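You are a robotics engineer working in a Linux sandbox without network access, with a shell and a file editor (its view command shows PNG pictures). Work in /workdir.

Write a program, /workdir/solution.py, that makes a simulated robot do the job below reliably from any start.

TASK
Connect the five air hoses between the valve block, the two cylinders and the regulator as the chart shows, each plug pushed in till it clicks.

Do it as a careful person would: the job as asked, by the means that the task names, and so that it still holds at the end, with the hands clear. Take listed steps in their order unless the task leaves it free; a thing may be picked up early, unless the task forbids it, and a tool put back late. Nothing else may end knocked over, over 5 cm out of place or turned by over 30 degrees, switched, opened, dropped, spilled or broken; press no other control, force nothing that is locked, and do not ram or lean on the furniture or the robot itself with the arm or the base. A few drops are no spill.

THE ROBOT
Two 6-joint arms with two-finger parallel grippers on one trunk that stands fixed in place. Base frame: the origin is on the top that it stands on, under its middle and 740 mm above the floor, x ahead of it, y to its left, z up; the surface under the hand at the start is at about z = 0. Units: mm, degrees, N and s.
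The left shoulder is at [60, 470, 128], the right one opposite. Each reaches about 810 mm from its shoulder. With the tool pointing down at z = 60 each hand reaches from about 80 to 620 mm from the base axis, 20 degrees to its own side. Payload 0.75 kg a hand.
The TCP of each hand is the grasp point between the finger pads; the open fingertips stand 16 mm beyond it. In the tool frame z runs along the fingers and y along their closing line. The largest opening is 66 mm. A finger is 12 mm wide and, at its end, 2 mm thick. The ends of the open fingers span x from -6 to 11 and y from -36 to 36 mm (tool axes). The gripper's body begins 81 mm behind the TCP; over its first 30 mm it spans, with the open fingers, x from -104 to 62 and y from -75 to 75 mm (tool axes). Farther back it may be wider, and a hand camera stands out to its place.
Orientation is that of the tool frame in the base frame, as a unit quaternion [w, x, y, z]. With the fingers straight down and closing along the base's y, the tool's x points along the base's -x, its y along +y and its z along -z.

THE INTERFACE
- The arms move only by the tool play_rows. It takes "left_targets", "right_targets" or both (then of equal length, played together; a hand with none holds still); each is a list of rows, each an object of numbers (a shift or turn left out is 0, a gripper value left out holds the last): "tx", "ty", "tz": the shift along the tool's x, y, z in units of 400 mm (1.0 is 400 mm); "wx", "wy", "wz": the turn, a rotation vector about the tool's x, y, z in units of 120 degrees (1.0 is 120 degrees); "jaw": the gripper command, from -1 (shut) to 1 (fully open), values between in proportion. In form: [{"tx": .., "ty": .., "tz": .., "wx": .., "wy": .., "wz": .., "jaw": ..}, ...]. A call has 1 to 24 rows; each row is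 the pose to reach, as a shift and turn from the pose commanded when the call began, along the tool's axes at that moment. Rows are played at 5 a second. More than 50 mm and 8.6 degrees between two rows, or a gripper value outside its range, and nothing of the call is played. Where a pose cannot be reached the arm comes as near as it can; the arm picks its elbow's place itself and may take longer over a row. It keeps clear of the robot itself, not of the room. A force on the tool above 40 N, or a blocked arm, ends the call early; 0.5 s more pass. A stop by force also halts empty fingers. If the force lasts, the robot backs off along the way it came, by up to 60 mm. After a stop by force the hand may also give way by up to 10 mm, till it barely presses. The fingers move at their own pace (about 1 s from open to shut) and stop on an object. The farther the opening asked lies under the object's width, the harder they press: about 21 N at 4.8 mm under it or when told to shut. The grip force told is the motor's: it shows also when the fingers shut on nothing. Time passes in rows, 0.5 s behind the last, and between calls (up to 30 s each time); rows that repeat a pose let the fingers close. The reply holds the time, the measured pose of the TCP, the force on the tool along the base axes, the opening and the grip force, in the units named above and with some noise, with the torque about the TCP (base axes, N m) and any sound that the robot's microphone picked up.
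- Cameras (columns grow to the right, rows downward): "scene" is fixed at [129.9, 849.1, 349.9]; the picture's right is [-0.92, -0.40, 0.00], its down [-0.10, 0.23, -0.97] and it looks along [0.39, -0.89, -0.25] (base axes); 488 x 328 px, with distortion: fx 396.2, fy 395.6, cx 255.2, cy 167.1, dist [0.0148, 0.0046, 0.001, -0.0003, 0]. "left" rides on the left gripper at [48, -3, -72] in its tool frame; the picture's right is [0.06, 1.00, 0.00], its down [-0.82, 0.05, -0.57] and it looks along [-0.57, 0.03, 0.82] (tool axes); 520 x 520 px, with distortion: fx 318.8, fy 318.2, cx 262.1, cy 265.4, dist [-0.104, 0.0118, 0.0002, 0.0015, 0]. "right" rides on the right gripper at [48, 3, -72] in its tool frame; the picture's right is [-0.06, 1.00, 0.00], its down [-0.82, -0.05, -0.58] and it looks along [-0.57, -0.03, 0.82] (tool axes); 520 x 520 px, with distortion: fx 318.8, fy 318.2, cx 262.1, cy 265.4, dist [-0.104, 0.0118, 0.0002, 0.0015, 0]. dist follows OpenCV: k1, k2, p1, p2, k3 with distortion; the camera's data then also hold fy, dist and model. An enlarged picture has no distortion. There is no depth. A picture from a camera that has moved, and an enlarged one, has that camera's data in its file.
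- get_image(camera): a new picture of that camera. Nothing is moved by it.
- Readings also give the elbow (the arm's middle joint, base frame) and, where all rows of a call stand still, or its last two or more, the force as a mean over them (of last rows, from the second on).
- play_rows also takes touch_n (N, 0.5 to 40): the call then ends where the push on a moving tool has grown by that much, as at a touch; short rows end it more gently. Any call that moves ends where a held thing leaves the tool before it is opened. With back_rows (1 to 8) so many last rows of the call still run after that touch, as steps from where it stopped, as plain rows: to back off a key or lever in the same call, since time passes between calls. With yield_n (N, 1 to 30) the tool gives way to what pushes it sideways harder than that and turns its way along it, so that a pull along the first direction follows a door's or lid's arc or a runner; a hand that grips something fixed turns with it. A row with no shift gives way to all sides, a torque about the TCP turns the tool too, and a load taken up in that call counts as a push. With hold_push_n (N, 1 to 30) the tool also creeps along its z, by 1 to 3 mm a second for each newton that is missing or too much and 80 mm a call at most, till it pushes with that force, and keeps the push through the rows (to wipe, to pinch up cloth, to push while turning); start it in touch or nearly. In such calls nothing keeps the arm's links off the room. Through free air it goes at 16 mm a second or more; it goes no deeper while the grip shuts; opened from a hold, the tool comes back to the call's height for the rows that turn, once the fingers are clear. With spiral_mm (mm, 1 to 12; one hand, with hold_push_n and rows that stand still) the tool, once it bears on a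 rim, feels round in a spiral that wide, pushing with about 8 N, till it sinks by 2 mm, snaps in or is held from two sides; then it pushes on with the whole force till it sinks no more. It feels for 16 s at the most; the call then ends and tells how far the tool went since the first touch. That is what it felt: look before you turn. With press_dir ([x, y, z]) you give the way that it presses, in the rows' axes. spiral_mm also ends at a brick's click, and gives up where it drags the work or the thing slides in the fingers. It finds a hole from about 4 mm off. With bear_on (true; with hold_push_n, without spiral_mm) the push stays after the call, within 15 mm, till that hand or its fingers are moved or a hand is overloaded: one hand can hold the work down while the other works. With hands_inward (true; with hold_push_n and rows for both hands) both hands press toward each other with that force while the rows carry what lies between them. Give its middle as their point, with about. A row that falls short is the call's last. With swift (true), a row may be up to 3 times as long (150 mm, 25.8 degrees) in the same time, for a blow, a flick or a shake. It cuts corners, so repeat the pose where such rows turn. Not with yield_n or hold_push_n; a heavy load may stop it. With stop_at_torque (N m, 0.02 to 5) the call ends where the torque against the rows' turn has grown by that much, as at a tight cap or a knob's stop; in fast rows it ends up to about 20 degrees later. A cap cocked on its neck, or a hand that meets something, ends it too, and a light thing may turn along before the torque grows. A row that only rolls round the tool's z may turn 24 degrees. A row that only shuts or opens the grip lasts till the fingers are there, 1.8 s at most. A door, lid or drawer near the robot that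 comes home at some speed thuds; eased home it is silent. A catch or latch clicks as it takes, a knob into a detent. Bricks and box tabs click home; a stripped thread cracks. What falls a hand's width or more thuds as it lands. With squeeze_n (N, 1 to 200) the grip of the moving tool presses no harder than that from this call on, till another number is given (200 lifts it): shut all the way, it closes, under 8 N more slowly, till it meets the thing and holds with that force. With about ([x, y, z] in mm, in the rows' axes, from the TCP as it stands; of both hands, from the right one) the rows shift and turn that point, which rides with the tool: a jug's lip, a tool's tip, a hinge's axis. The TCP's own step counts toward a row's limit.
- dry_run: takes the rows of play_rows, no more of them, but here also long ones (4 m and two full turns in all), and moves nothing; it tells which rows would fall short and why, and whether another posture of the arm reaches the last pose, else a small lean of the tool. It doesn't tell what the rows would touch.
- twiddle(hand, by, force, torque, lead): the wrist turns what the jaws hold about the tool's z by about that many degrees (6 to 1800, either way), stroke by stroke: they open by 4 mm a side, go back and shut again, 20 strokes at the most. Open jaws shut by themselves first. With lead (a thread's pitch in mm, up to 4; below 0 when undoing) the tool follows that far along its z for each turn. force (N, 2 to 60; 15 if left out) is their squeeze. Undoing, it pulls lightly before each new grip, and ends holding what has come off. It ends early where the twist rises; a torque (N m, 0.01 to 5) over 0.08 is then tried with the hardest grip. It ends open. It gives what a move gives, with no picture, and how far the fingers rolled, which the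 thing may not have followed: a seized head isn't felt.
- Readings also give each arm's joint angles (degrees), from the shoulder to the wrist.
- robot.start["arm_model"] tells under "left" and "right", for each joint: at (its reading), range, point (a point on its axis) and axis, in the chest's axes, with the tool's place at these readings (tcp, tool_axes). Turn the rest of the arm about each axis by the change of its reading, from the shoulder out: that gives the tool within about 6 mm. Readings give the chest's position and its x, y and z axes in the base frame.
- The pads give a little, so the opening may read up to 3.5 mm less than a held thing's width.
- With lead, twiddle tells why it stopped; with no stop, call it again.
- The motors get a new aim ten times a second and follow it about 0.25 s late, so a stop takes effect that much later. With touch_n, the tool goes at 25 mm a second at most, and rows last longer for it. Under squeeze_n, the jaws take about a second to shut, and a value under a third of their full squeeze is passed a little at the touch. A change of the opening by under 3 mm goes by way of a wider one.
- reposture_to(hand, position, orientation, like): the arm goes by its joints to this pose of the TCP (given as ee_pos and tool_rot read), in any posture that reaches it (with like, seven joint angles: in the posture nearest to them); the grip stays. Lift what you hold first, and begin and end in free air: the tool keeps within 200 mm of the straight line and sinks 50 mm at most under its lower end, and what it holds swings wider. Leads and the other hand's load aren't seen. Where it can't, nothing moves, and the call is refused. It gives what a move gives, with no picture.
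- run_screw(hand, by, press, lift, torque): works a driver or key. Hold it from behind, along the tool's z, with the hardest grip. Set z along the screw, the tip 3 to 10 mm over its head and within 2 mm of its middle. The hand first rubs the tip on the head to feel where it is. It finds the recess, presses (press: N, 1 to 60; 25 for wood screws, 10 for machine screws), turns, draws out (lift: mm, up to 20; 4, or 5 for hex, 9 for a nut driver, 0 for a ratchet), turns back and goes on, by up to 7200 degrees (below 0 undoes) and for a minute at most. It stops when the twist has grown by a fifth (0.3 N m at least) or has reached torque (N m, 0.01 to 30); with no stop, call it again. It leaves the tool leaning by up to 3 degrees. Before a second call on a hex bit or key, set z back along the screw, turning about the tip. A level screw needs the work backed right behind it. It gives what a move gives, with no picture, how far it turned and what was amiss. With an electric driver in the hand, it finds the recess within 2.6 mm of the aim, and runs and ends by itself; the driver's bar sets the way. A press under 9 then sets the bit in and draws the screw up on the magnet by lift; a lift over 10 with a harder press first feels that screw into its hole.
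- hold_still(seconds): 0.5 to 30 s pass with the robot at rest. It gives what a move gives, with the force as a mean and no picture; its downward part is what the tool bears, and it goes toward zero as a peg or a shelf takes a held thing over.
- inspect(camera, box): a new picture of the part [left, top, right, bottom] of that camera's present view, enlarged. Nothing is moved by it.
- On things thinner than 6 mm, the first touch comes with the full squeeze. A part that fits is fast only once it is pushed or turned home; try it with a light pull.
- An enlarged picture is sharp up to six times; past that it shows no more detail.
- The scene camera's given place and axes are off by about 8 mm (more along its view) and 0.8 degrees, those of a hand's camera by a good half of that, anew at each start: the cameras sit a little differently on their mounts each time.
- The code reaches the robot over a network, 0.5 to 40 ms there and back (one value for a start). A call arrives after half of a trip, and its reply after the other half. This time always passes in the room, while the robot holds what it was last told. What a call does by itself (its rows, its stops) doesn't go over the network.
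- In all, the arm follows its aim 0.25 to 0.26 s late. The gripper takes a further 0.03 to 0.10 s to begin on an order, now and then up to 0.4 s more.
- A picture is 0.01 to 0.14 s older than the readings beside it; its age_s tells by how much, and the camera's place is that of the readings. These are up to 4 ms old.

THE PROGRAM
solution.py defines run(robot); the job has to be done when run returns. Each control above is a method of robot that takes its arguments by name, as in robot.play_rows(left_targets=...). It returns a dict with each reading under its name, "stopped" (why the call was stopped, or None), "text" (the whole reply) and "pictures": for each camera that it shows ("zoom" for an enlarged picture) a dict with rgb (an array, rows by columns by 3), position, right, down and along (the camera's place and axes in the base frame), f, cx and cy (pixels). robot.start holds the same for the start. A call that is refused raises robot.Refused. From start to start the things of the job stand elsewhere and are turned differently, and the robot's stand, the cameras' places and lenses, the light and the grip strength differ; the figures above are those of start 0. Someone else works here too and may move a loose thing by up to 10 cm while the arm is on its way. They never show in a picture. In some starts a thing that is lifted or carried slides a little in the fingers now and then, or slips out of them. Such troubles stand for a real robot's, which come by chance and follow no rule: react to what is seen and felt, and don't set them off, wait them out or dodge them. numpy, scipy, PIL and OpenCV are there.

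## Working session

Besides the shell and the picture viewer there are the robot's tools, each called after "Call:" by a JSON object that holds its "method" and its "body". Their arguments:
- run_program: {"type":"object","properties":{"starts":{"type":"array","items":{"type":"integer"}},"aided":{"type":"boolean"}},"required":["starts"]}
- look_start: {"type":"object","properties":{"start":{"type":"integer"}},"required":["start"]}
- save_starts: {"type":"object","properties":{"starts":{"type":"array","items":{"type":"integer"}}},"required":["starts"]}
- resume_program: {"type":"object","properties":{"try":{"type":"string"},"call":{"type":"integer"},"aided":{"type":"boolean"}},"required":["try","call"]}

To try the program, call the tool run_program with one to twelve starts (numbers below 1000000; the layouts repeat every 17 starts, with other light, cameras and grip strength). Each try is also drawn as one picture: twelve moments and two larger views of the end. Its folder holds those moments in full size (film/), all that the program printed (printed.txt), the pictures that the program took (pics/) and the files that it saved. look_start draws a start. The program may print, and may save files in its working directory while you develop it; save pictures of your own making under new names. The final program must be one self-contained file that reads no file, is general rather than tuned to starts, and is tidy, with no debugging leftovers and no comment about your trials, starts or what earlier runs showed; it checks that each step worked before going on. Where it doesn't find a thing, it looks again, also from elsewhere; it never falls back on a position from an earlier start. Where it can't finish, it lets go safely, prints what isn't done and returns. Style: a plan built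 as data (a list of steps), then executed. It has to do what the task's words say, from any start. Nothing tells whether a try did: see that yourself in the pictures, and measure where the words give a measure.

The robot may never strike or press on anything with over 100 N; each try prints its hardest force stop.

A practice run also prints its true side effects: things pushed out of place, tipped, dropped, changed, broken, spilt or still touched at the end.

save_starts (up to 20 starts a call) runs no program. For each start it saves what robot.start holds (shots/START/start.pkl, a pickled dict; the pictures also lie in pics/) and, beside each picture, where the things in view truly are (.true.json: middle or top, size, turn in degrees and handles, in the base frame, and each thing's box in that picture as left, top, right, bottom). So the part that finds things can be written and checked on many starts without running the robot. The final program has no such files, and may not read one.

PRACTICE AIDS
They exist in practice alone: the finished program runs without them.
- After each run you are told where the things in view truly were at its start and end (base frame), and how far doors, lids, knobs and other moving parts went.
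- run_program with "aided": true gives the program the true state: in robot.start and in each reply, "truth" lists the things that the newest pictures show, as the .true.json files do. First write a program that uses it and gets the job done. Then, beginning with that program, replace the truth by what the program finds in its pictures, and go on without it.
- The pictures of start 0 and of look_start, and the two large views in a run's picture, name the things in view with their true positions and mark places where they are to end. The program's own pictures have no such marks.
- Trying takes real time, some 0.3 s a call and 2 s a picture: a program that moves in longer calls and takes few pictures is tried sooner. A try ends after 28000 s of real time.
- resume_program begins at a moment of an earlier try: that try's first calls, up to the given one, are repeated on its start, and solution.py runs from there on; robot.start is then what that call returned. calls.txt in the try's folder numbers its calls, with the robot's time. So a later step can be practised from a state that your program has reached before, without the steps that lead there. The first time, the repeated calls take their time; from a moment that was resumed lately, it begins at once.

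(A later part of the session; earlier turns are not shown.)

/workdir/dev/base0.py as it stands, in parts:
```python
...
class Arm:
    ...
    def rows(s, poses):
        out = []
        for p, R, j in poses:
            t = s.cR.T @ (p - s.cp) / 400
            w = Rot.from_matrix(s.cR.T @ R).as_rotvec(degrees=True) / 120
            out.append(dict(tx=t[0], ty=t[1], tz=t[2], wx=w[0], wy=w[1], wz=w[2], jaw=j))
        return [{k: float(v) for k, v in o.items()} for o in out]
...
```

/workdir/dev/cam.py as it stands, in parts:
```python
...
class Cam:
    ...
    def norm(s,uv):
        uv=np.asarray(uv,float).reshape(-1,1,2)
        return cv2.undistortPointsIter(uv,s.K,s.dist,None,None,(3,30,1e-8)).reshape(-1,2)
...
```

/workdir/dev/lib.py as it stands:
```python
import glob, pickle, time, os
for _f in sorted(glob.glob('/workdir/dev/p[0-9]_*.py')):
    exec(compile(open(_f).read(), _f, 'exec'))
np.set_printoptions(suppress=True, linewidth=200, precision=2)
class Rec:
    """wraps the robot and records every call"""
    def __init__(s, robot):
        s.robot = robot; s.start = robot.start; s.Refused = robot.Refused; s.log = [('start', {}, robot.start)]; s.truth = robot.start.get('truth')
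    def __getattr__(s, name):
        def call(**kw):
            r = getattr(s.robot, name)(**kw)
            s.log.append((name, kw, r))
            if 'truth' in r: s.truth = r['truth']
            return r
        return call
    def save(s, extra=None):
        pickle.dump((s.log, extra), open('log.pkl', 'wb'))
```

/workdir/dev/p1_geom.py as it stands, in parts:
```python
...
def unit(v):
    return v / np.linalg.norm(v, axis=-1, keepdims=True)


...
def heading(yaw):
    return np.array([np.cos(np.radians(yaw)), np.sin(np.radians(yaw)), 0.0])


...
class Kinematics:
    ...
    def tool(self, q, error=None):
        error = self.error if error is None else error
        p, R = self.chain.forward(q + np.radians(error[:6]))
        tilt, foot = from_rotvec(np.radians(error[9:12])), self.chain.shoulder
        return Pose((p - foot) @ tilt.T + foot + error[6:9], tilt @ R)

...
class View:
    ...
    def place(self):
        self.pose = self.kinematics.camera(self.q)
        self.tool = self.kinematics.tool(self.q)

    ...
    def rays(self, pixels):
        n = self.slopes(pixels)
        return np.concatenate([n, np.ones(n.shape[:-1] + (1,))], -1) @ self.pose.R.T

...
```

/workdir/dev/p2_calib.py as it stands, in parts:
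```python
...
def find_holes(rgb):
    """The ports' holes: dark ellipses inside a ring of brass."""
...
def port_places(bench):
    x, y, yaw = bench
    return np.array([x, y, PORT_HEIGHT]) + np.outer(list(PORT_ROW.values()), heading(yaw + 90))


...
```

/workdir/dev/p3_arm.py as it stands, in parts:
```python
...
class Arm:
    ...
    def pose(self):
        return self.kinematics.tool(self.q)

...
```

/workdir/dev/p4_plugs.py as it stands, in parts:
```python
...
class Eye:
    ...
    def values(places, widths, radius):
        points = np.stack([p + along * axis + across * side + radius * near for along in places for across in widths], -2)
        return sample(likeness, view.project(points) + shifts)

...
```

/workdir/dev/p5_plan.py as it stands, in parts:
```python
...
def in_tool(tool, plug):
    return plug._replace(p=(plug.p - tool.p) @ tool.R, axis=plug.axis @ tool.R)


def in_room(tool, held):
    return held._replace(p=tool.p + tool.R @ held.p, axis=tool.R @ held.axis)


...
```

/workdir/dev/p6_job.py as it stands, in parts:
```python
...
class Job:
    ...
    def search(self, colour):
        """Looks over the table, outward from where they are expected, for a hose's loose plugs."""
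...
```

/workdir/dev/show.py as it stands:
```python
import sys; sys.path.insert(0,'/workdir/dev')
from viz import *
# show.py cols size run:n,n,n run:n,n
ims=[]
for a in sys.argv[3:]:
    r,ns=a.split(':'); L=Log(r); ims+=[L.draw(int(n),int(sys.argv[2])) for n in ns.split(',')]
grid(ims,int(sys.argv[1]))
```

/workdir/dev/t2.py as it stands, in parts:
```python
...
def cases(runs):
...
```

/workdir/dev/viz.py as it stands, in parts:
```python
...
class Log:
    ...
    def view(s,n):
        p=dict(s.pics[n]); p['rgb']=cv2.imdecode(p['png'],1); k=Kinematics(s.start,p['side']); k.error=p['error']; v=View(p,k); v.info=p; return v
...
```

View /workdir/runs/013_start13/film.png

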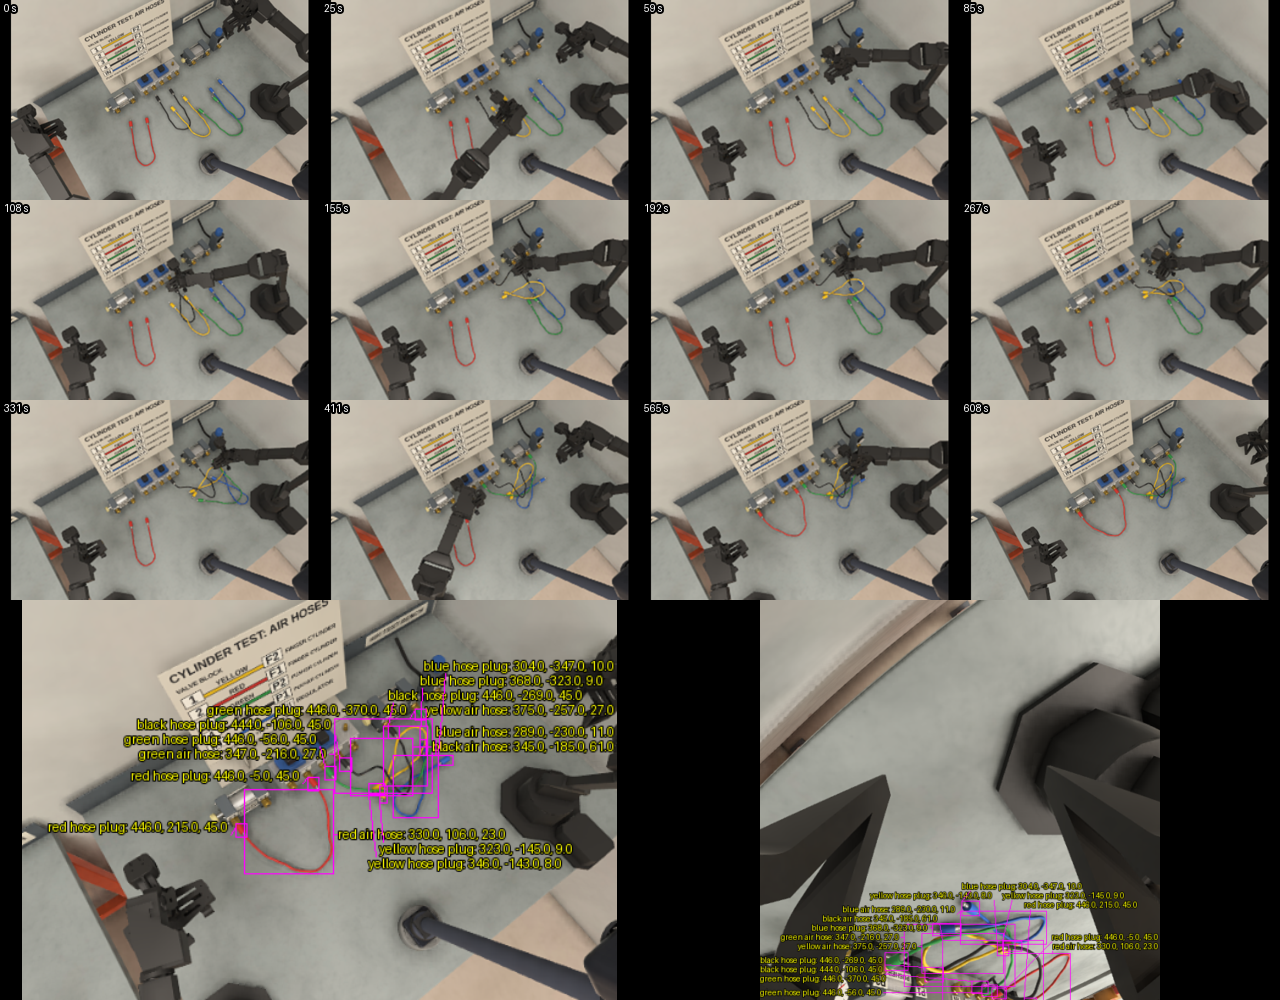

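```bash
cd /workdir; dev/tr.sh 013_start0 | cut -c1-140| head -50; python3 dev/show.py 4 350 013_start13:90,102,103,147
```

```text
calib share 0.93 [508.11  41.82  -0.43] {'left': (26, 8), 'r
black [482, 46, 8] [-0, -0] -> 4 true [484, 50, 8] 0 | left along -2.0 clutter [0, 0, 0, 1, 18] p30 [58]w15.6
   [63] held [0.2, -0.3, 14.5] 29.0 s0.98 6:4.9 12:9.2 17:10.9 [73]SNAP 22:13.8 12:14.3 OK
black [468, -38, 8] [18, -0] -> P1 true [470, -36, 9] 21 | right along -2.0 clutter [2, 1, 0, 0, 0] p30 [93]w15.9
   [98] held [-0.9, 0.2, 14.8] 28.3 s0.95 6:5.5 12:8.5 17:10.7 [107]SNAP 22:14.5 12:14.9 OK
green [353, -46, 8] [12, 0] -> 3 true [354, -44, 9] 12 | left along -2.0 clutter [6, 10, 20, 12, 4] p31 [128]w19.8
Setback with the green hose: the fingers did not close on the green plug alone
green [348, -124, 8] [15, 0] -> P2 true [351, -122, 9] 16 | right along -2.0 clutter [2, 3, 13, 11, 3] p30 [147]w15.6
   [152] held [1.4, 0.5, 12.0] 30.1 s0.64 6:2.0 12:5.2 17:7.7 22:9.5 [163]SNAP 27:12.9 12:12.9 OK
green [356, -50, 8] [55, 0] -> 3 true [358, -48, 9] 55 | right along -21.5 clutter [0, 1, 6, 4, 1] p25 [183]w8.6
  [188] laid down at green [380.2, -25.1, 10.5] [15.0, 0.0]
green [373, -14, 8] [58, -0] -> 3 true [374, -12, 9] 59 | right along -2.0 clutter [0, 0, 2, 4, 4] p25 [201]w15.7
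   [206] held [2.6, 0.4, 14.0] 25.2 s0.93 6:4.3 12:5.0 17:8.1 22:9.6 [218]SNAP 27:13.1 12:13.1 OK
red [486, 341, 8] [-28, 0] -> F1 true [485, 343, 9] -29 | left along -2.0 clutter [0, 0, 0, 0, 0] p25 [240]w15.6
   [245] held [0.8, -0.3, 12.6] 24.5 s1.00 6:1.7 12:1.7
   [259] held [0.9, -0.5, 12.5] 24.5 s0.84 6:1.5 12:1.5
   [271] held [0.9, -0.5, 12.6] 24.7 s0.84 6:1.6 12:1.7
   [285] held [0.9, -0.5, 12.6] 24.7 s0.91 6:1.8 12:2.0
   [297] held [1.0, -0.5, 12.5] 24.6 s0.93 6:5.1 12:7.5 17:10.2 22:12.8 [309]SNAP 27:15.3 12:15.5 OK
red [480, 247, 8] [5, -0] -> 2 true [480, 251, 9] 6 | left along -2.0 clutter [0, 0, 1, 0, 0] p30 [328]w15.8
   [333] held [0.7, -0.5, 14.8] 29.4 s0.98 6:5.9 12:8.4 17:10.2 [342]SNAP 22:13.2 12:13.6 OK
yellow [409, 67, 8] [32, 0] -> 1 true [410, 71, 9] 33 | left along -2.0 clutter [0, 1, 5, 5, 4] p30 [379]w15.9
   [384] held [-0.2, -0.5, 14.6] 29.7 s0.84 6:5.0 12:8.0 17:9.8 22:12.7 [394]SNAP 27:14.8 12:14.8 OK
yellow [436, 213, 8] [11, 0] -> F2 true [437, 216, 9] 11 | left along -2.0 clutter [0, 1, 4, 1, 0] p30 [413]w15.7
   [418] held [0.1, -0.5, 13.5] 29.5 s0.84 6:5.5 12:8.5 17:11.6 [428]SNAP 22:14.5 12:14.6 OK
blue [365, -265, 8] [-83, 0] -> OUT true [367, -265, 10] 93 tilt 97 | right along -2.0 clutter [0, 0, 0, 12, 12] p30 [456]w15.6
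   [461] held [1.3, 0.4, 12.9] 21.8 s0.77 6:1.1 12:1.0
   [475] held [1.4, 0.5, 12.8] 21.8 s0.80 6:5.0 12:8.2 17:11.9 [487]SNAP 22:13.6 12:13.7 OK
blue [482, -347, 8] [-48, -0] -> IN true [481, -344, 11] 143 tilt 76 | right along -2.0 clutter [0, 0, 0, 0, 0] p40 [515]w15.7 [516]POP
   [520] held [-3.5, 1.1, 16.9] 49.7 s0.61
   [523] held [-2.2, 0.9, 14.3] 52.5 s0.61 6:-2.2 12:-2.1
   [539] held [-0.8, 0.4, 12.6] 52.3 s0.59 6:-2.2 12:-2.1
   [555] held [-0.4, 0.3, 11.9] 52.3 s0.64 6:-4.5 12:-4.5
   [571] held [-4.8, 0.4, 18.6] 36.2 s0.98
   [574] held [-5.2, 0.4, 19.3] 35.6 s1.00 6:4.3 12:6.2 17:9.5 22:11.0 [586]SNAP 27:14.2 12:14.7 OK
  [614] seated blue depth -2.0 share 0.00 true [418.0, -148.0, 9.0] 114 tilt 86
  [616] seated blue depth -2.0 share 0.00 true [418.0, -148.0, 9.0] 114 tilt 86
  [618] seated blue depth -2.0 share 0.00 true [418.0, -148.0, 9.0] 114 tilt 86
The blue plug is not home in port OUT.
blue [415, -149, 8] [-68, -0] -> OUT true [418, -148, 9] 114 tilt 86 | right along -2.0 clutter [0, 0, 0, 0, 0] p30 [643]w15.8
   [648] held [0.8, 0.5, 12.4] 34.3 s0.70 6:2.3 12:4.5 17:7.7 22:11.0 [661]SNAP 27:14.0 12:13.9 OK
All five hoses are connected.
```

View /workdir/v/m.png

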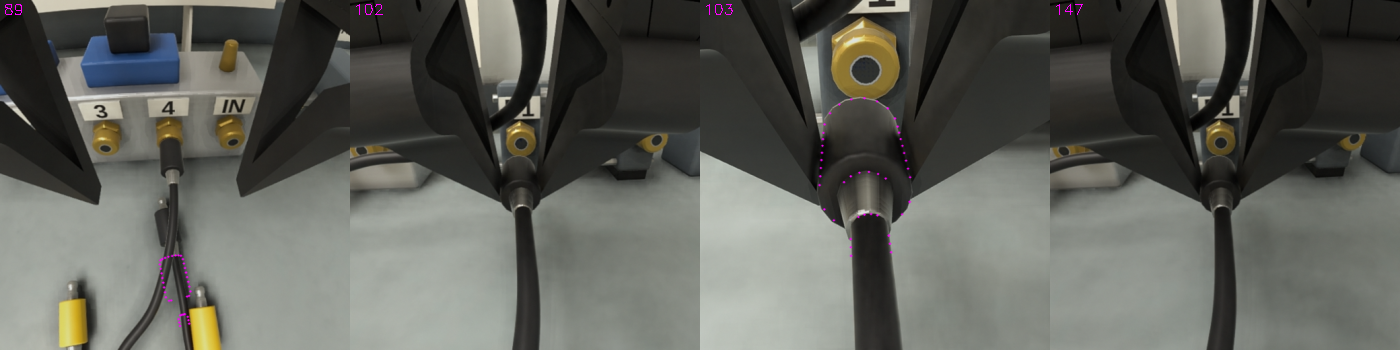

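```bash
cd /workdir/dev; cat > t3.py <<'E'
"""line-up errors against the truth"""
import sys,re; from t2 import *
for r in sys.argv[1].split(','):
    L=Log(r); T=open(glob.glob(f'/workdir/runs/{r}*/trace.txt')[0]).read(); rows=[]
    y0=[float(x) for x in sys.argv[2].split(',')] if len(sys.argv)>2 else None
    for _,n,L,v,col,true,was in cases([r]):
        b=v.info['bench']; P=port_places(b); p=Plug(*v.info['found'][0][0]); tip=p.p+26*p.axis; k=np.linalg.norm(P-tip,axis=1).argmin()
        yb=round((b[1]-45)/50)*50+45; tr=in_room(v.tool,true); e=(tr.p+26*tr.axis-[0,yb+list(PORT_ROW.values())[k],45])-(tip-P[k])
        w=L.view(n-1); miss=None
        for h in find_holes(w.rgb):
            ray=unit(w.rays(h.pixel)); w.kinematics.error=v.info['error']; w.place(); ray=unit(w.rays(h.pixel))
            hit=w.pose.p+ray*((P[k]-w.pose.p)@heading(b[2]))/(ray@heading(b[2]))
            if np.linalg.norm(hit-P[k])<6: miss=(hit-P[k])[1:]
        m=re.search(rf'\[{n}\] held.*?crept.*?(\[[^\]]*\])\n.*?press 12.0 depth ([-\d.]+)',T,re.S)
        rows.append(f"{n} {list(PORT_ROW)[k]} true-cal {e[1]:.1f},{e[2]:.1f} hole {'-' if miss is None else '%.1f,%.1f'%tuple(miss)} heldy {in_tool(v.tool,p).p[1]:.1f} end {m[1] if m else ''} d {m[2] if m else ''}")
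    print(r); print('\n'.join(rows))
E
python3 t3.py 013_start0; ./tr.sh 013_start15 | cut -c1-130 | head -75
```

```text
013_start0
63 4 true-cal -0.7,1.1 hole 0.2,-0.3 heldy -0.3 end [-0.1, 0.5, -0.3] d 9.2
98 P1 true-cal 0.1,-0.4 hole -0.1,-0.0 heldy 0.2 end [-0.1, 0.3, -0.1] d 8.5
152 P2 true-cal 0.8,-0.1 hole -0.3,0.1 heldy 0.5 end [-0.8, 0.4, -0.5] d 5.2
206 3 true-cal -0.2,0.2 hole - heldy 0.4 end [0.0, -0.8, -0.5] d 5.0
245 F1 true-cal -0.8,0.2 hole 0.2,0.0 heldy -0.3 end [-0.4, 0.2, 0.0] d 1.7
259 F1 true-cal -0.4,0.2 hole 0.3,-0.2 heldy -0.5 end [-0.1, 0.8, -0.3] d 1.5
271 F1 true-cal -0.6,0.3 hole 0.0,-0.1 heldy -0.5 end [0.2, 0.2, -0.1] d 1.7
285 F1 true-cal -0.0,-0.1 hole 0.1,0.1 heldy -0.5 end [-0.1, -0.2, -0.0] d 2.0
297 F1 true-cal -1.0,-0.4 hole 0.2,0.0 heldy -0.5 end [-0.3, -0.6, 0.2] d 7.5
333 2 true-cal 0.1,0.1 hole 0.0,-0.0 heldy -0.5 end [0.0, 0.8, 0.2] d 8.4
384 1 true-cal -0.7,0.4 hole -0.0,0.0 heldy -0.5 end [0.0, 0.7, 0.2] d 8.0
418 F2 true-cal -0.5,-0.8 hole -0.0,0.2 heldy -0.5 end [-0.2, -0.3, -0.7] d 8.5
461 OUT true-cal 0.3,0.6 hole -0.2,-0.1 heldy 0.4 end [-0.2, 0.9, 0.2] d 1.0
475 OUT true-cal -0.6,1.0 hole -0.1,-0.0 heldy 0.5 end [0.6, 1.0, 0.7] d 8.2
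520 IN true-cal -3.7,1.8 hole - heldy 1.1 end [-2.0, 1.8, -0.6] d -2.1
523 IN true-cal -1.3,1.6 hole - heldy 0.9 end [-2.0, 1.8, -0.6] d -2.1
539 IN true-cal -0.7,2.7 hole - heldy 0.4 end [-1.9, 0.5, -1.6] d -2.1
555 IN true-cal -0.5,3.2 hole - heldy 0.3 end [-4.4, 3.2, -1.5] d -4.5
571 IN true-cal -1.2,0.8 hole - heldy 0.4 end [0.4, 0.8, 0.4] d 6.2
574 IN true-cal -0.1,0.6 hole 0.2,0.1 heldy 0.4 end [0.4, 0.8, 0.4] d 6.2
648 OUT true-cal 0.1,0.6 hole -0.2,0.2 heldy 0.5 end [-1.8, 0.3, -0.9] d 4.5
calib share 0.92 [508.84  48.34   0.51] {'left': (22, 8), 'r
black [462, -160, 8] [-28, -0] -> P1 true [460, -164, 8] -29 | right along -2.0 clutter [0, 0, 0, 0, 0] p30 [57]w15.8
   [62] held [-0.1, 0.6, 13.2] 28.6 s0.98 6:3.9 12:7.4 17:9.0 22:9.8 [75]SNAP 27:13.9 12:13.9 OK
black [499, -83, 8] [1, 0] -> 4 true [499, -86, 9] -7 tilt 91
Setback with the black hose: no arm can take the black plug
black [500, -82, 8] [-4, -0] -> 4 true [499, -86, 9] -7 tilt 91 | right along -33.0 clutter [2, 0, 0, 0, 0] p30 [98]w4.7
  [103] laid down at black [441.3, -79.6, 10.5] [-0.6, 0.0]
black [453, -62, 8] [17, -0] -> 4 true [452, -66, 9] 17 | right along -2.0 clutter [0, 0, 0, 0, 0] p30 [116]w15.6
   [121] held [0.5, 0.6, 13.3] 29.4 s0.95 6:4.6 12:8.3 17:10.1 22:11.3 [131]SNAP 27:14.4 12:14.5 OK
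green [403, -21, 8] [-3, 0] -> 3 true [403, -24, 9] -5 | left along -2.0 clutter [5, 12, 16, 17, 15] p30 [151]w15.5
   [156] held [1.0, 0.0, 13.7] 29.3 s0.75 6:-14.5 12:-13.6
   [171] held [0.8, 0.1, 14.0] 29.4 s0.95 6:-1.8 12:0.4
   [186] held [0.8, 0.0, 14.0] 29.0 s0.89 6:-2.1 12:-1.2
   [201] held [1.0, 0.0, 13.9] 29.2 s0.91 6:-1.0 12:0.2
   [216] held [1.0, -0.1, 13.8] 29.0 s0.86 6:-1.0 12:-0.2
   [231] held [1.0, -0.1, 13.8] 29.0 s0.91 6:0.1 12:0.8
Setback with the green hose: the plug does not click into port 3
  [248] laid down at green [428.8, 47.9, 10.5] [0.7, 0.0]
green [432, 49, 8] [-0, -0] -> 3 true [432, 46, 9] -1 | left along -2.0 clutter [0, 0, 0, 0, 0] p30 [262]w15.5
   [267] held [0.8, -0.1, 13.3] 29.2 s0.86 6:0.2 12:0.5
   [282] held [0.8, -0.1, 13.3] 29.2 s0.80 6:-0.5 12:-0.2
   [297] held [0.8, -0.1, 13.4] 29.2 s0.82 6:-0.6 12:0.1
   [312] held [0.7, -0.1, 13.5] 29.1 s0.80 6:-1.3 12:0.4
   [327] held [0.7, -0.1, 13.5] 29.1 s0.77 6:-1.8 12:0.0
   [342] held [0.7, -0.1, 13.5] 29.0 s0.80 6:0.3 12:1.3
Setback with the green hose: the plug does not click into port 3
  [359] laid down at green [428.8, 47.6, 10.5] [0.8, -0.0]
green [434, 50, 8] [0, -0] -> 3 true [434, 48, 9] 0 | left along -2.0 clutter [0, 0, 0, 0, 0] p30 [375]w15.6
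   [380] held [-0.5, -0.1, 13.1] 28.9 s0.77 6:-0.4 12:0.3
   [395] held [-0.7, -0.0, 13.4] 28.7 s0.75 6:0.6 12:2.2
   [410] held [-0.4, -0.1, 12.8] 28.8 s0.73 6:-0.1 12:1.2
   [425] held [-0.4, -0.1, 12.9] 28.8 s0.75 6:-1.1 12:-0.0
   [440] held [-0.5, -0.1, 13.1] 28.8 s0.73 6:-2.3 12:0.3
   [455] held [-0.5, -0.1, 13.1] 28.6 s0.75 6:1.4 12:1.6
Setback with the green hose: the plug does not click into port 3
  [472] laid down at green [428.8, 47.0, 10.5] [0.5, -0.0]
green [432, 52, 8] [1, -0] -> 3 true [432, 50, 9] 1 | left along -2.0 clutter [0, 0, 0, 0, 0] p30 [486]w15.5
   [491] held [3.0, -0.1, 13.1] 29.1 s1.00 6:4.5 12:7.6 17:9.2 22:11.2 [504]SNAP 27:13.7 12:13.8 OK
green [411, -108, 8] [-37, -0] -> P2 true [409, -111, 9] -38 | right along -2.0 clutter [0, 0, 0, 0, 0] p30 [524]w15.6
   [529] held [0.4, 0.8, 13.6] 29.1 s0.73 6:4.9 12:8.5 17:11.0 [540]SNAP 22:13.8 12:13.8 OK
red [430, 297, 8] [14, 0] -> F1 true [433, 295, 9] 13 | left along -2.0 clutter [0, 0, 0, 0, 0] p30 [562]w15.3
   [567] held [0.3, -0.2, 12.7] 29.4 s1.00 6:4.3 12:7.5 17:9.7 [576]SNAP 22:13.1 12:14.3 OK
red [476, 208, 8] [1, -0] -> 2 true [478, 205, 9] 2 | left along -2.0 clutter [0, 0, 0, 0, 5] p30 [596]w15.6
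   [601] held [0.8, -0.1, 14.0] 29.5 s0.98 6:4.9 12:7.8 17:9.5 [610]SNAP 22:13.8 12:13.9 OK
yellow [327, 92, 8] [-66, 0] -> 1 true [326, 90, 11] 110 tilt 100 | left along -2.0 clutter [2, 10, 9, 11, 10] p25 [631]w15.6
   [636] held [0.5, -0.1, 13.9] 15.7 s0.98 6:5.5 12:8.6 17:10.5 [645]SNAP 22:14.7 12:14.8 OK
yellow [531, 193, 8] [44, 0] -> F2 true [490, 176, 45] -137 tilt 84
Setback with the yellow hose: the yellow plug is not where it was seen
yellow [499, 174, 8] [44, 0] -> F2 true [490, 176, 45] -137 tilt 84
Setback with the yellow hose: the yellow plug is not where it was seen
yellow [510, 182, 8] [44, 0] -> F2 true [490, 176, 45] -137 tilt 84
Setback with the yellow hose: the yellow plug is not where it was seen
yellow [511, 182, 8] [44, 0] -> F2 true [490, 176, 45] -137 tilt 84 | left along -60.0 clutter [7, 7, 7, 16, 22]
Setback with the yellow hose: the yellow plug is not where it was seen
yellow [510, 181, 8] [44, 0] -> F2 true [490, 176, 45] -137 tilt 84 | left along -60.0 clutter [5, 2, 6, 12, 12] p31 [685]w2.7
  [690] laid down at yellow [441.6, 186.5, 10.5] [8.4, 0.0]
yellow [462, 195, 8] [59, -0] -> F2 true [461, 193, 11] -121 tilt 74 | left along -33.0 clutter [0, 0, 0, 8, 16] p26 [706]w4.7
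  [711] laid down at yellow [437.8, 194.2, 10.5] [13.2, 0.0]
blue [375, -342, 8] [1, 0] -> OUT true [371, -345, 9] 2 | right along -2.0 clutter [0, 2, 6, 5, 4] p31 [728]w15.3
   [733] held [1.6, 0.8, 15.5] 29.1 s0.89 6:6.2 12:8.2 17:11.4 [744]SNAP 22:13.8 12:13.9 OK [767]NONE STOP stopped in row 8 (right
Setback with the blue hose: stopped in row 8 (right hand): the arm was blocked (upper arm on something outside); the commanded pos
Setback with the blue hose: stopped in row 8 (right hand): the arm was blocked (upper arm on something outside); the commanded pos
Setback with the blue hose: stopped in row 8 (right hand): the arm was blocked (upper arm on something outside); the commanded pos
Setback with the blue hose: stopped in row 8 (right hand): the arm was blocked (upper arm on something outside); the commanded pos
Setback with the blue hose: stopped in row 8 (right hand): the arm was blocked (upper arm on something outside); the commanded pos
Setback with the blue hose: stopped in row 8 (right hand): the arm was blocked (upper arm on something outside); the commanded pos
  [863] seated yellow depth 11.7 share 0.68 true [495.0, 145.0, 44.0] -180 tilt 92
yellow [452, 222, 8] [58, -0] -> F2 true [453, 220, 10] -122 tilt 81 | left along -2.0 clutter [0, 0, 0, 0, 0] p30 [892]w15.9
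   [897] held [1.6, -0.2, 13.0] 39.2 s0.82 6:7.0 12:9.0 17:11.5 [910]SNAP 22:14.3 12:14.3 OK [934]NONE STOP stopped in row 8 (righ
Setback with the blue hose: stopped in row 8 (right hand): the arm was blocked (upper arm on something outside); the commanded pos
Setback with the blue hose: stopped in row 8 (right hand): the arm was blocked (upper arm on something outside); the commanded pos
Setback with the blue hose: stopped in row 8 (right hand): the arm was blocked (upper arm on something outside); the commanded pos
Setback with the blue hose: stopped in row 7 (right hand): the arm was blocked (upper arm on something outside); the commanded pos
Setback with the blue hose: stopped in row 12 (right hand): the arm was blocked (upper arm on something outside); the commanded po
Setback with the blue hose: stopped in row 8 (right hand): the arm was blocked (upper arm on something outside); the commanded pos
```

View /workdir/runs/013_start15/film.png

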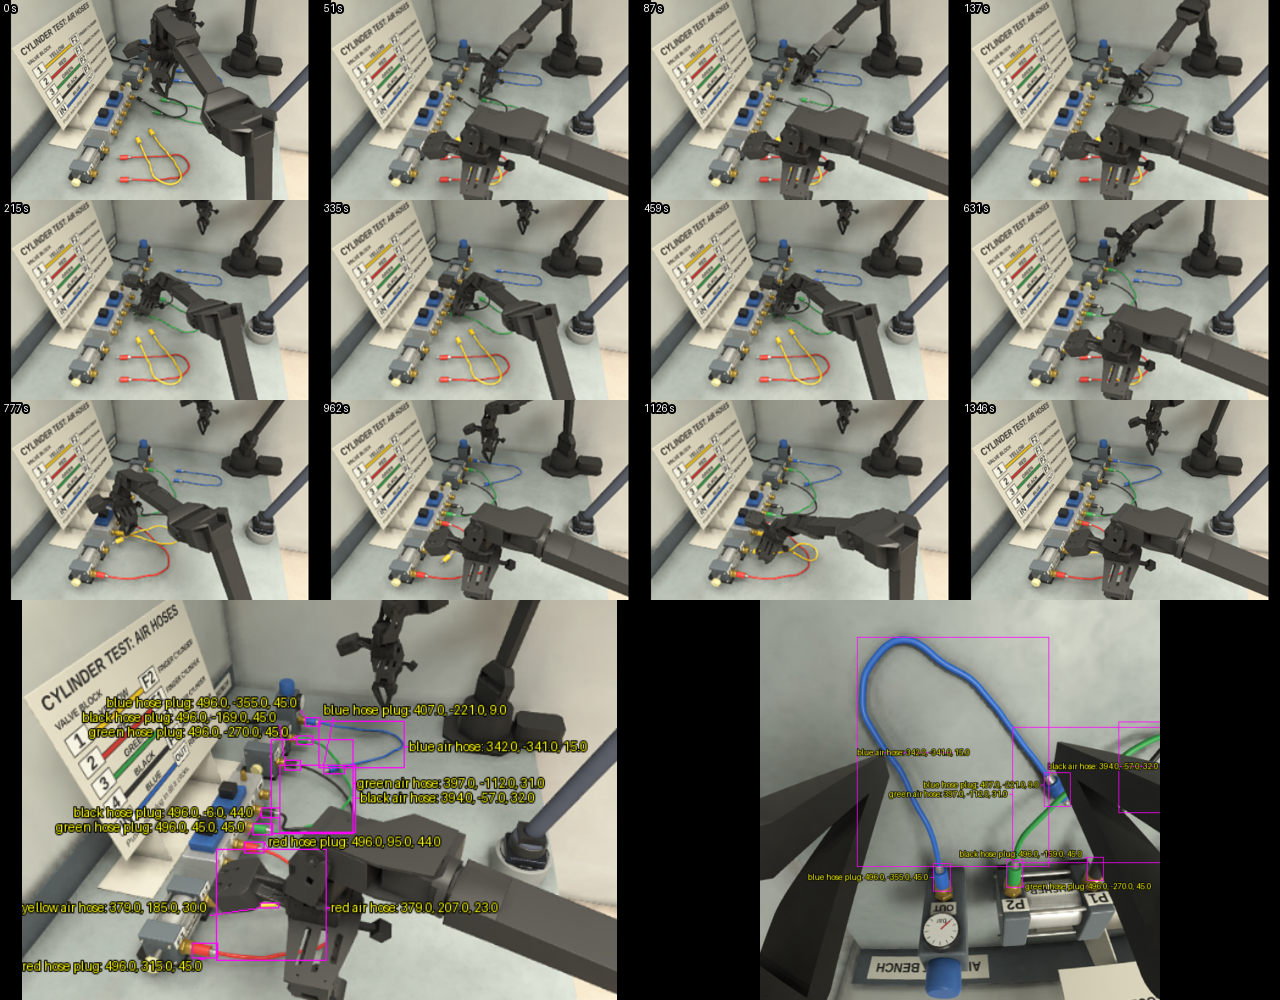

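```bash
cd /workdir; grep -A6 "\[245\] held" runs/013_start0/trace.txt | cut -c1-170;  grep -A5 "\[171\] held" runs/013_start15/trace.txt | cut -c1-190; grep -B6 "\[767\]" runs/013_start15/trace.txt | cut -c1-330; sed -n '765,768p' runs/013_start15/calls.txt | cut -c1-200; python3 dev/show.py 4 350 013_start15:155,170,266,490
```

```text
  [245] held [0.8, -0.3, 12.6] 24.5 was [0.2, 0.5, 12.2] 25.4 share 1.00 room red [450.7, 311.6, 41.7] [-0.1, 0.2] true [449.0, 314.0, 42.0] 0 tilt 90
  lined up F1 roll -0.0 elbow 107 bench [507.65  41.82  -0.41]
    [251] crept [-5.3, 2.3, -3.4] [-2.0, -1.2, -1.8] [-1.2, -0.7, -1.1] [-0.5, -1.2, -1.0] [-1.1, -1.2, -1.0] [-0.4, 0.2, 0.0]
    [253] press 6.0 depth 1.7 err [-1.8, -2.0, -1.8] [-0.2, 0.5, 0.0] F [4.7, -3.2, -2.2] w 15.6
    [254] press 12.0 depth 1.7 err [-1.9, -2.4, -1.8] [-0.3, 0.4, 0.1] F [-5.5, -1.9, -2.8] w 15.6
  [259] held [0.9, -0.5, 12.5] 24.5 was [0.8, -0.3, 12.6] 24.5 share 0.84 room red [454.3, 310.4, 44.5] [-0.4, -0.3] true [453.0, 313.0, 45.0] 0 tilt 89
  lined up F1 roll -0.0 elbow 105 bench [507.52  41.84  -0.4 ]
  [171] held [0.8, 0.1, 14.0] 29.4 was [1.0, 0.0, 13.7] 29.3 share 0.95 room green [453.0, 47.4, 40.0] [0.2, -0.4] true [452.0, 44.0, 40.0] 0 tilt 89
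  lined up 3 roll -0.0 elbow 60 bench [508.81  48.31   0.51]
    [178] crept [-2.1, -0.0, -2.8] [-3.2, -1.6, -1.6] [-4.3, -2.6, -1.7] [-5.3, -3.3, -1.4] [-3.9, -3.4, -0.1] [-4.0, -3.4, -0.2] [-3.7, -3.3, -0.3]
    [180] press 6.0 depth -1.8 err [-2.2, -3.5, -4.9] [0.7, 0.3, -0.8] F [6.4, -13.0, -1.8] w 15.5
    [181] press 12.0 depth 0.4 err [0.1, -3.2, -3.0] [0.9, -0.4, -1.1] F [4.8, -12.8, -3.2] w 15.5
  [186] held [0.8, 0.0, 14.0] 29.0 was [0.8, 0.1, 14.0] 29.4 share 0.89 room green [453.9, 48.1, 39.3] [0.6, 0.3] true [453.0, 45.0, 40.0] 0 tilt 90
  [756] view right 
  [758] view right blue [409.3, -219.1, 8.5] [37.1, -0.0] 0.43
  [760] view right 
  [762] view right blue [409.7, -218.7, 8.4] [36.3, 0.0] 0.50
  [764] view right 
  [766] view right 
      [767] heard None stopped stopped in row 8 (right hand): the arm was blocked (upper arm on something outside); the commanded pose is now the measured one
765 928.9 s play_rows
766 928.9 s get_image
767 931.1 s play_rows
768 933.3 s play_rows
```

View /workdir/v/m.png

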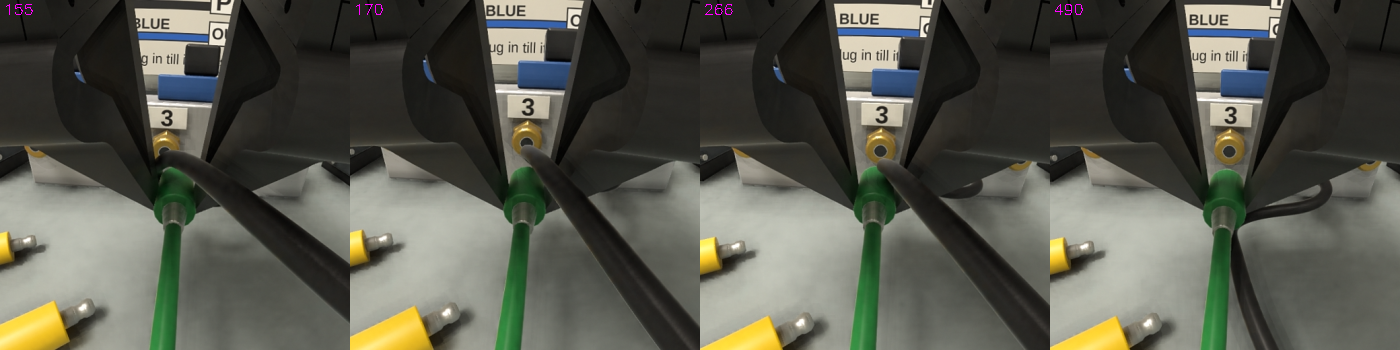

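```bash
cd /workdir; dev/tr.sh 013_start9 | cut -c1-135 | head -70; cd dev; python3 - <<'E'
from viz import *
L=Log('013_start15')
for n in (760,762,764,766):
    v=L.view(n); print(n,v.tool.p,np.degrees(v.q))
print({k:v for k,v in L.start['arm_model']['right'].items() if k=='range'})
E
```

```text
calib share 0.96 [506.56  44.67  -0.1 ] {'left': (27, 8), 'r
black [474, 98, 8] [15, -0] -> 4 true [477, 99, 9] 16 tilt 87 | left along -2.0 clutter [0, 0, 0, 0, 0] p30 [58]w15.6
   [63] held [-0.3, 0.2, 12.7] 32.1 s1.00 6:5.0 12:8.6 17:9.9 [72]SNAP 22:12.9 12:13.9 OK
black [477, 0, 8] [34, 0] -> P1 true [479, 1, 9] 35 | right along -33.0 clutter [2, 1, 0, 0, 0] p30 [95]w5.2
  [100] laid down at black [439.7, -56.7, 10.5] [6.8, 0.0]
black [467, -71, 8] [-5, -0] -> P1 true [470, -71, 9] -6 | right along -2.0 clutter [0, 0, 0, 0, 0] p30 [116]w15.5
   [121] held [1.8, -0.2, 12.5] 29.5 s0.82 6:5.2 12:7.5 17:9.1 [131]SNAP 22:12.4 12:13.2 OK
green [457, -205, 8] [5, 0] -> P2 true [461, -205, 9] 6 | right along -2.0 clutter [0, 1, 5, 3, 3] p30 [152]w15.4
   [157] held [0.8, -0.5, 13.2] 29.1 s0.84 6:4.9 12:7.3 17:9.6 [166]SNAP 22:14.0 12:14.1 OK
green [447, -120, 8] [21, 0] -> 3 true [450, -119, 9] 20 | right along -21.5 clutter [0, 1, 4, 4, 3] p30 [188]w7.3
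  [193] laid down at green [432.9, -89.3, 10.5] [4.0, 0.0]
green [432, -79, 8] [33, 0] -> 3 true [435, -79, 9] 33 | right along -2.0 clutter [1, 4, 7, 8, 8] p30 [206]w15.8
   [211] held [1.1, -0.4, 13.9] 29.8 s0.89 6:4.1 12:7.2 17:8.3 22:9.1 [224]SNAP 27:13.2 12:13.3 OK
red [388, 299, 8] [29, -0] -> F1 true [390, 301, 9] 29 | left along -2.0 clutter [0, 0, 0, 0, 0] p30 [245]w15.4
   [250] held [-0.4, 0.2, 13.9] 28.5 s0.95 6:1.6 12:1.7
   [265] held [-0.4, 0.1, 13.9] 28.5 s0.84 6:4.3 12:7.9 17:10.0 22:13.2 [278]SNAP 27:16.0 12:15.9 OK
red [480, 212, 8] [-0, -0] -> 2 true [482, 213, 9] 0 tilt 88 | left along -2.0 clutter [0, 0, 0, 0, 0] p30 [300]w16.0
   [305] held [-0.7, 0.2, 12.0] 30.9 s0.91 6:4.9 12:7.7 17:9.0 22:11.6 [316]SNAP 27:14.0 12:14.1 OK
yellow [454, 133, 8] [-37, 0] -> F2 true [456, 133, 9] -38 | left along -2.0 clutter [0, 0, 0, 0, 0] p25 [337]w15.9
   [342] held [0.6, 0.2, 13.1] 24.3 s0.98 6:5.1 12:8.7 17:10.4 [353]SNAP 22:14.0 12:14.2 OK
yellow [413, 69, 8] [-34, 0] -> 1 true [415, 69, 9] -34 | left along -2.0 clutter [0, 0, 0, 0, 0] p30 [372]w15.6
   [377] held [0.6, 0.2, 13.1] 29.5 s0.93 6:4.8 12:8.6 17:10.0 [386]SNAP 22:14.0 12:14.0 OK
blue [398, -175, 8] [-9, 0] -> IN true [402, -176, 9] -8 | right along -2.0 clutter [8, 23, 39, 34, 3] p30 [417]w15.5
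   [422] held [-0.6, -0.5, 13.4] 23.3 s0.84
   [425] held [-0.7, -0.5, 13.6] 23.1 s0.91 6:4.2 12:7.4 17:9.2 22:12.0 [435]SNAP 27:14.1 12:14.0 OK
blue [447, -157, 8] [-37, -0] -> OUT true [449, -157, 11] -39 tilt 78 | right along -2.0 clutter [0, 1, 5, 9, 13] p30 [459]w15.4 [461]N
Setback with the blue hose: stopped in row 6 (right hand): the force on the tool passed its limit at 40 N (the readings are from after 
  [466] laid down at blue [426.2, -197.8, 10.5] [-21.0, -0.0]
blue [461, -199, 8] [-50, -0] -> OUT true [462, -200, 11] -52 tilt 79 | right along -33.0 clutter [0, 5, 5, 6, 7] p30 [482]w4.4
  [487] laid down at blue [433.7, -196.6, 10.5] [-9.6, 0.0]
blue [399, -245, 8] [-62, -0] -> OUT true [401, -246, 12] -78 tilt 73 | right along -2.0 clutter [3, 19, 21, 24, 15] p30 [503]w15.5
   [508] held [-2.7, -0.4, 17.6] 33.5 s0.80
   [511] held [-2.9, -0.4, 17.8] 33.4 s0.80 6:1.3 12:2.3
   [526] held [-2.9, -0.3, 18.1] 33.7 s0.80 6:-0.7 12:-0.6
   [541] held [-3.2, -0.4, 17.8] 31.1 s0.82 6:1.0 12:2.2
   [557] held [-3.0, -0.3, 17.8] 32.2 s0.77 6:-0.2 12:1.0
   [572] held [-3.1, -0.2, 17.4] 29.8 s0.82 6:2.0 12:2.9
   [588] held [-3.3, -0.3, 17.3] 27.9 s0.80 6:-0.5 12:-0.4
Setback with the blue hose: the plug does not click into port OUT
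  [605] laid down at blue [425.8, -362.9, 10.5] [-1.8, -0.0]
blue [457, -284, 8] [-51, -0] -> OUT true [459, -287, 12] -121 tilt 73 | right along -2.0 clutter [5, 20, 19, 19, 21] p40 [621]w15.9
   [626] held [5.9, -0.7, 21.5] 53.5 s0.55
   [629] held [4.6, -0.9, 23.4] 54.8 s0.61 6:3.1 12:6.0 17:12.1 22:21.8
   [646] held [4.9, -0.9, 23.0] 54.6 s0.59 6:4.2 12:8.2 17:15.7 22:24.1
   [664] held [4.9, -0.8, 23.0] 54.5 s0.61 6:4.1 12:7.6 17:14.3 22:23.5
   [681] held [7.3, -0.7, 20.1] 51.7 s0.55 6:2.8 12:3.9 17:7.8 22:15.9 27:24.2
   [700] held [8.9, -0.5, 18.4] 49.7 s0.55 6:3.4 12:5.7 17:8.2 22:8.4 27:10.2 [715]NONE STOP stopped in row 3 (right hand): the held th
Setback with the blue hose: stopped in row 3 (right hand): the held thing left the tool; the commanded pose is now the measured one
blue [465, -282, 8] [-43, -0] -> OUT true [467, -283, 11] -82 tilt 74 | right along -21.5 clutter [21, 20, 27, 26, 22] p30 [732]w7.7 [7
  [737] laid down at blue [428.2, -314.6, 10.5] [-8.2, 0.0]
blue [440, -179, 8] [-52, -0] -> OUT true [442, -182, 10] -50 tilt 81 | right along -2.0 clutter [7, 9, 11, 17, 3] p30 [753]w15.6
   [758] held [4.0, -0.2, 12.2] 39.1 s0.66
   [761] held [3.8, -0.2, 12.5] 39.1 s0.68 6:5.2 12:5.6 17:6.5 22:7.1 [772]SNAP 27:12.3 12:13.1 OK
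  [796] seated black depth 1.8 share 0.01 true [463.0, -115.0, 9.0] 16 tilt 88
  [798] seated black depth 9.5 share 0.00 true [463.0, -115.0, 9.0] 16 tilt 88
  [800] seated black depth 10.2 share 0.01 true [463.0, -115.0, 9.0] 16 tilt 88
The black plug is not home in port P1.
  [802] seated green depth -2.0 share 0.00 true [502.0, -166.0, 10.0] 19 tilt 83
  [804] seated green depth -2.0 share 0.00 true [502.0, -166.0, 10.0] 19 tilt 83
  [806] seated green depth -2.0 share 0.00 true [502.0, -166.0, 10.0] 19 tilt 83
The green plug is not home in port P2.
black [460, -115, 8] [16, -0] -> P1 true [463, -115, 9] 16 tilt 88 | right along -2.0 clutter [2, 1, 0, 0, 2] p30 [823]w15.6
   [828] held [-0.9, -0.3, 13.9] 30.2 s0.95 6:5.4 12:9.5 17:11.5 [838]SNAP 22:15.3 12:15.3 OK
green [510, -183, 8] [14, -0] -> P2 true [507, -185, 11] 24 tilt 74 | right along -33.0 clutter [10, 0, 0, 10, 12] p35 [859]w4.2
Setback with the green hose: there is no better place for the green plug
  [863] laid down at green [426.2, -185.0, 10.5] [18.1, -0.0] [912]NONE STOP stopped in row 11 (right hand): the arm was blocked (upper
Setback with the green hose: stopped in row 11 (right hand): the arm was blocked (upper arm on something outside); the commanded pose i
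Setback with the green hose: stopped in row 12 (right hand): the arm was blocked (upper arm on something outside); the commanded pose i
green [512, -181, 8] [15, -0] -> P2 true [507, -184, 11] 27 tilt 75 | right along -46.0 clutter [4, 0, 0, 2, 12] p25 [999]w4.5
  [1004] laid down at green [429.2, -228.6, 10.5] [3.6, 0.0]
760 [ 485.18 -252.64  159.04] [27.51 36.38 56.73 -2.19 88.99 25.71]
762 [ 335.36 -161.7   158.38] [48.65 23.34 76.64 -2.46 82.09 46.79]
764 [ 426.14 -431.77  156.34] [ 6.42 14.93 88.16 -1.95 79.12  4.56]
766 [ 310.44 -462.96  157.28] [  2.07  -7.31 111.77  -1.87  77.28   0.06]
{'range': [[-175.0, 175.0], [-104.0, 70.0], [0.0, 0.0], [2.0, 178.0], [-175.0, 175.0], [-105.0, 126.0], [-175.0, 175.0]]}
```

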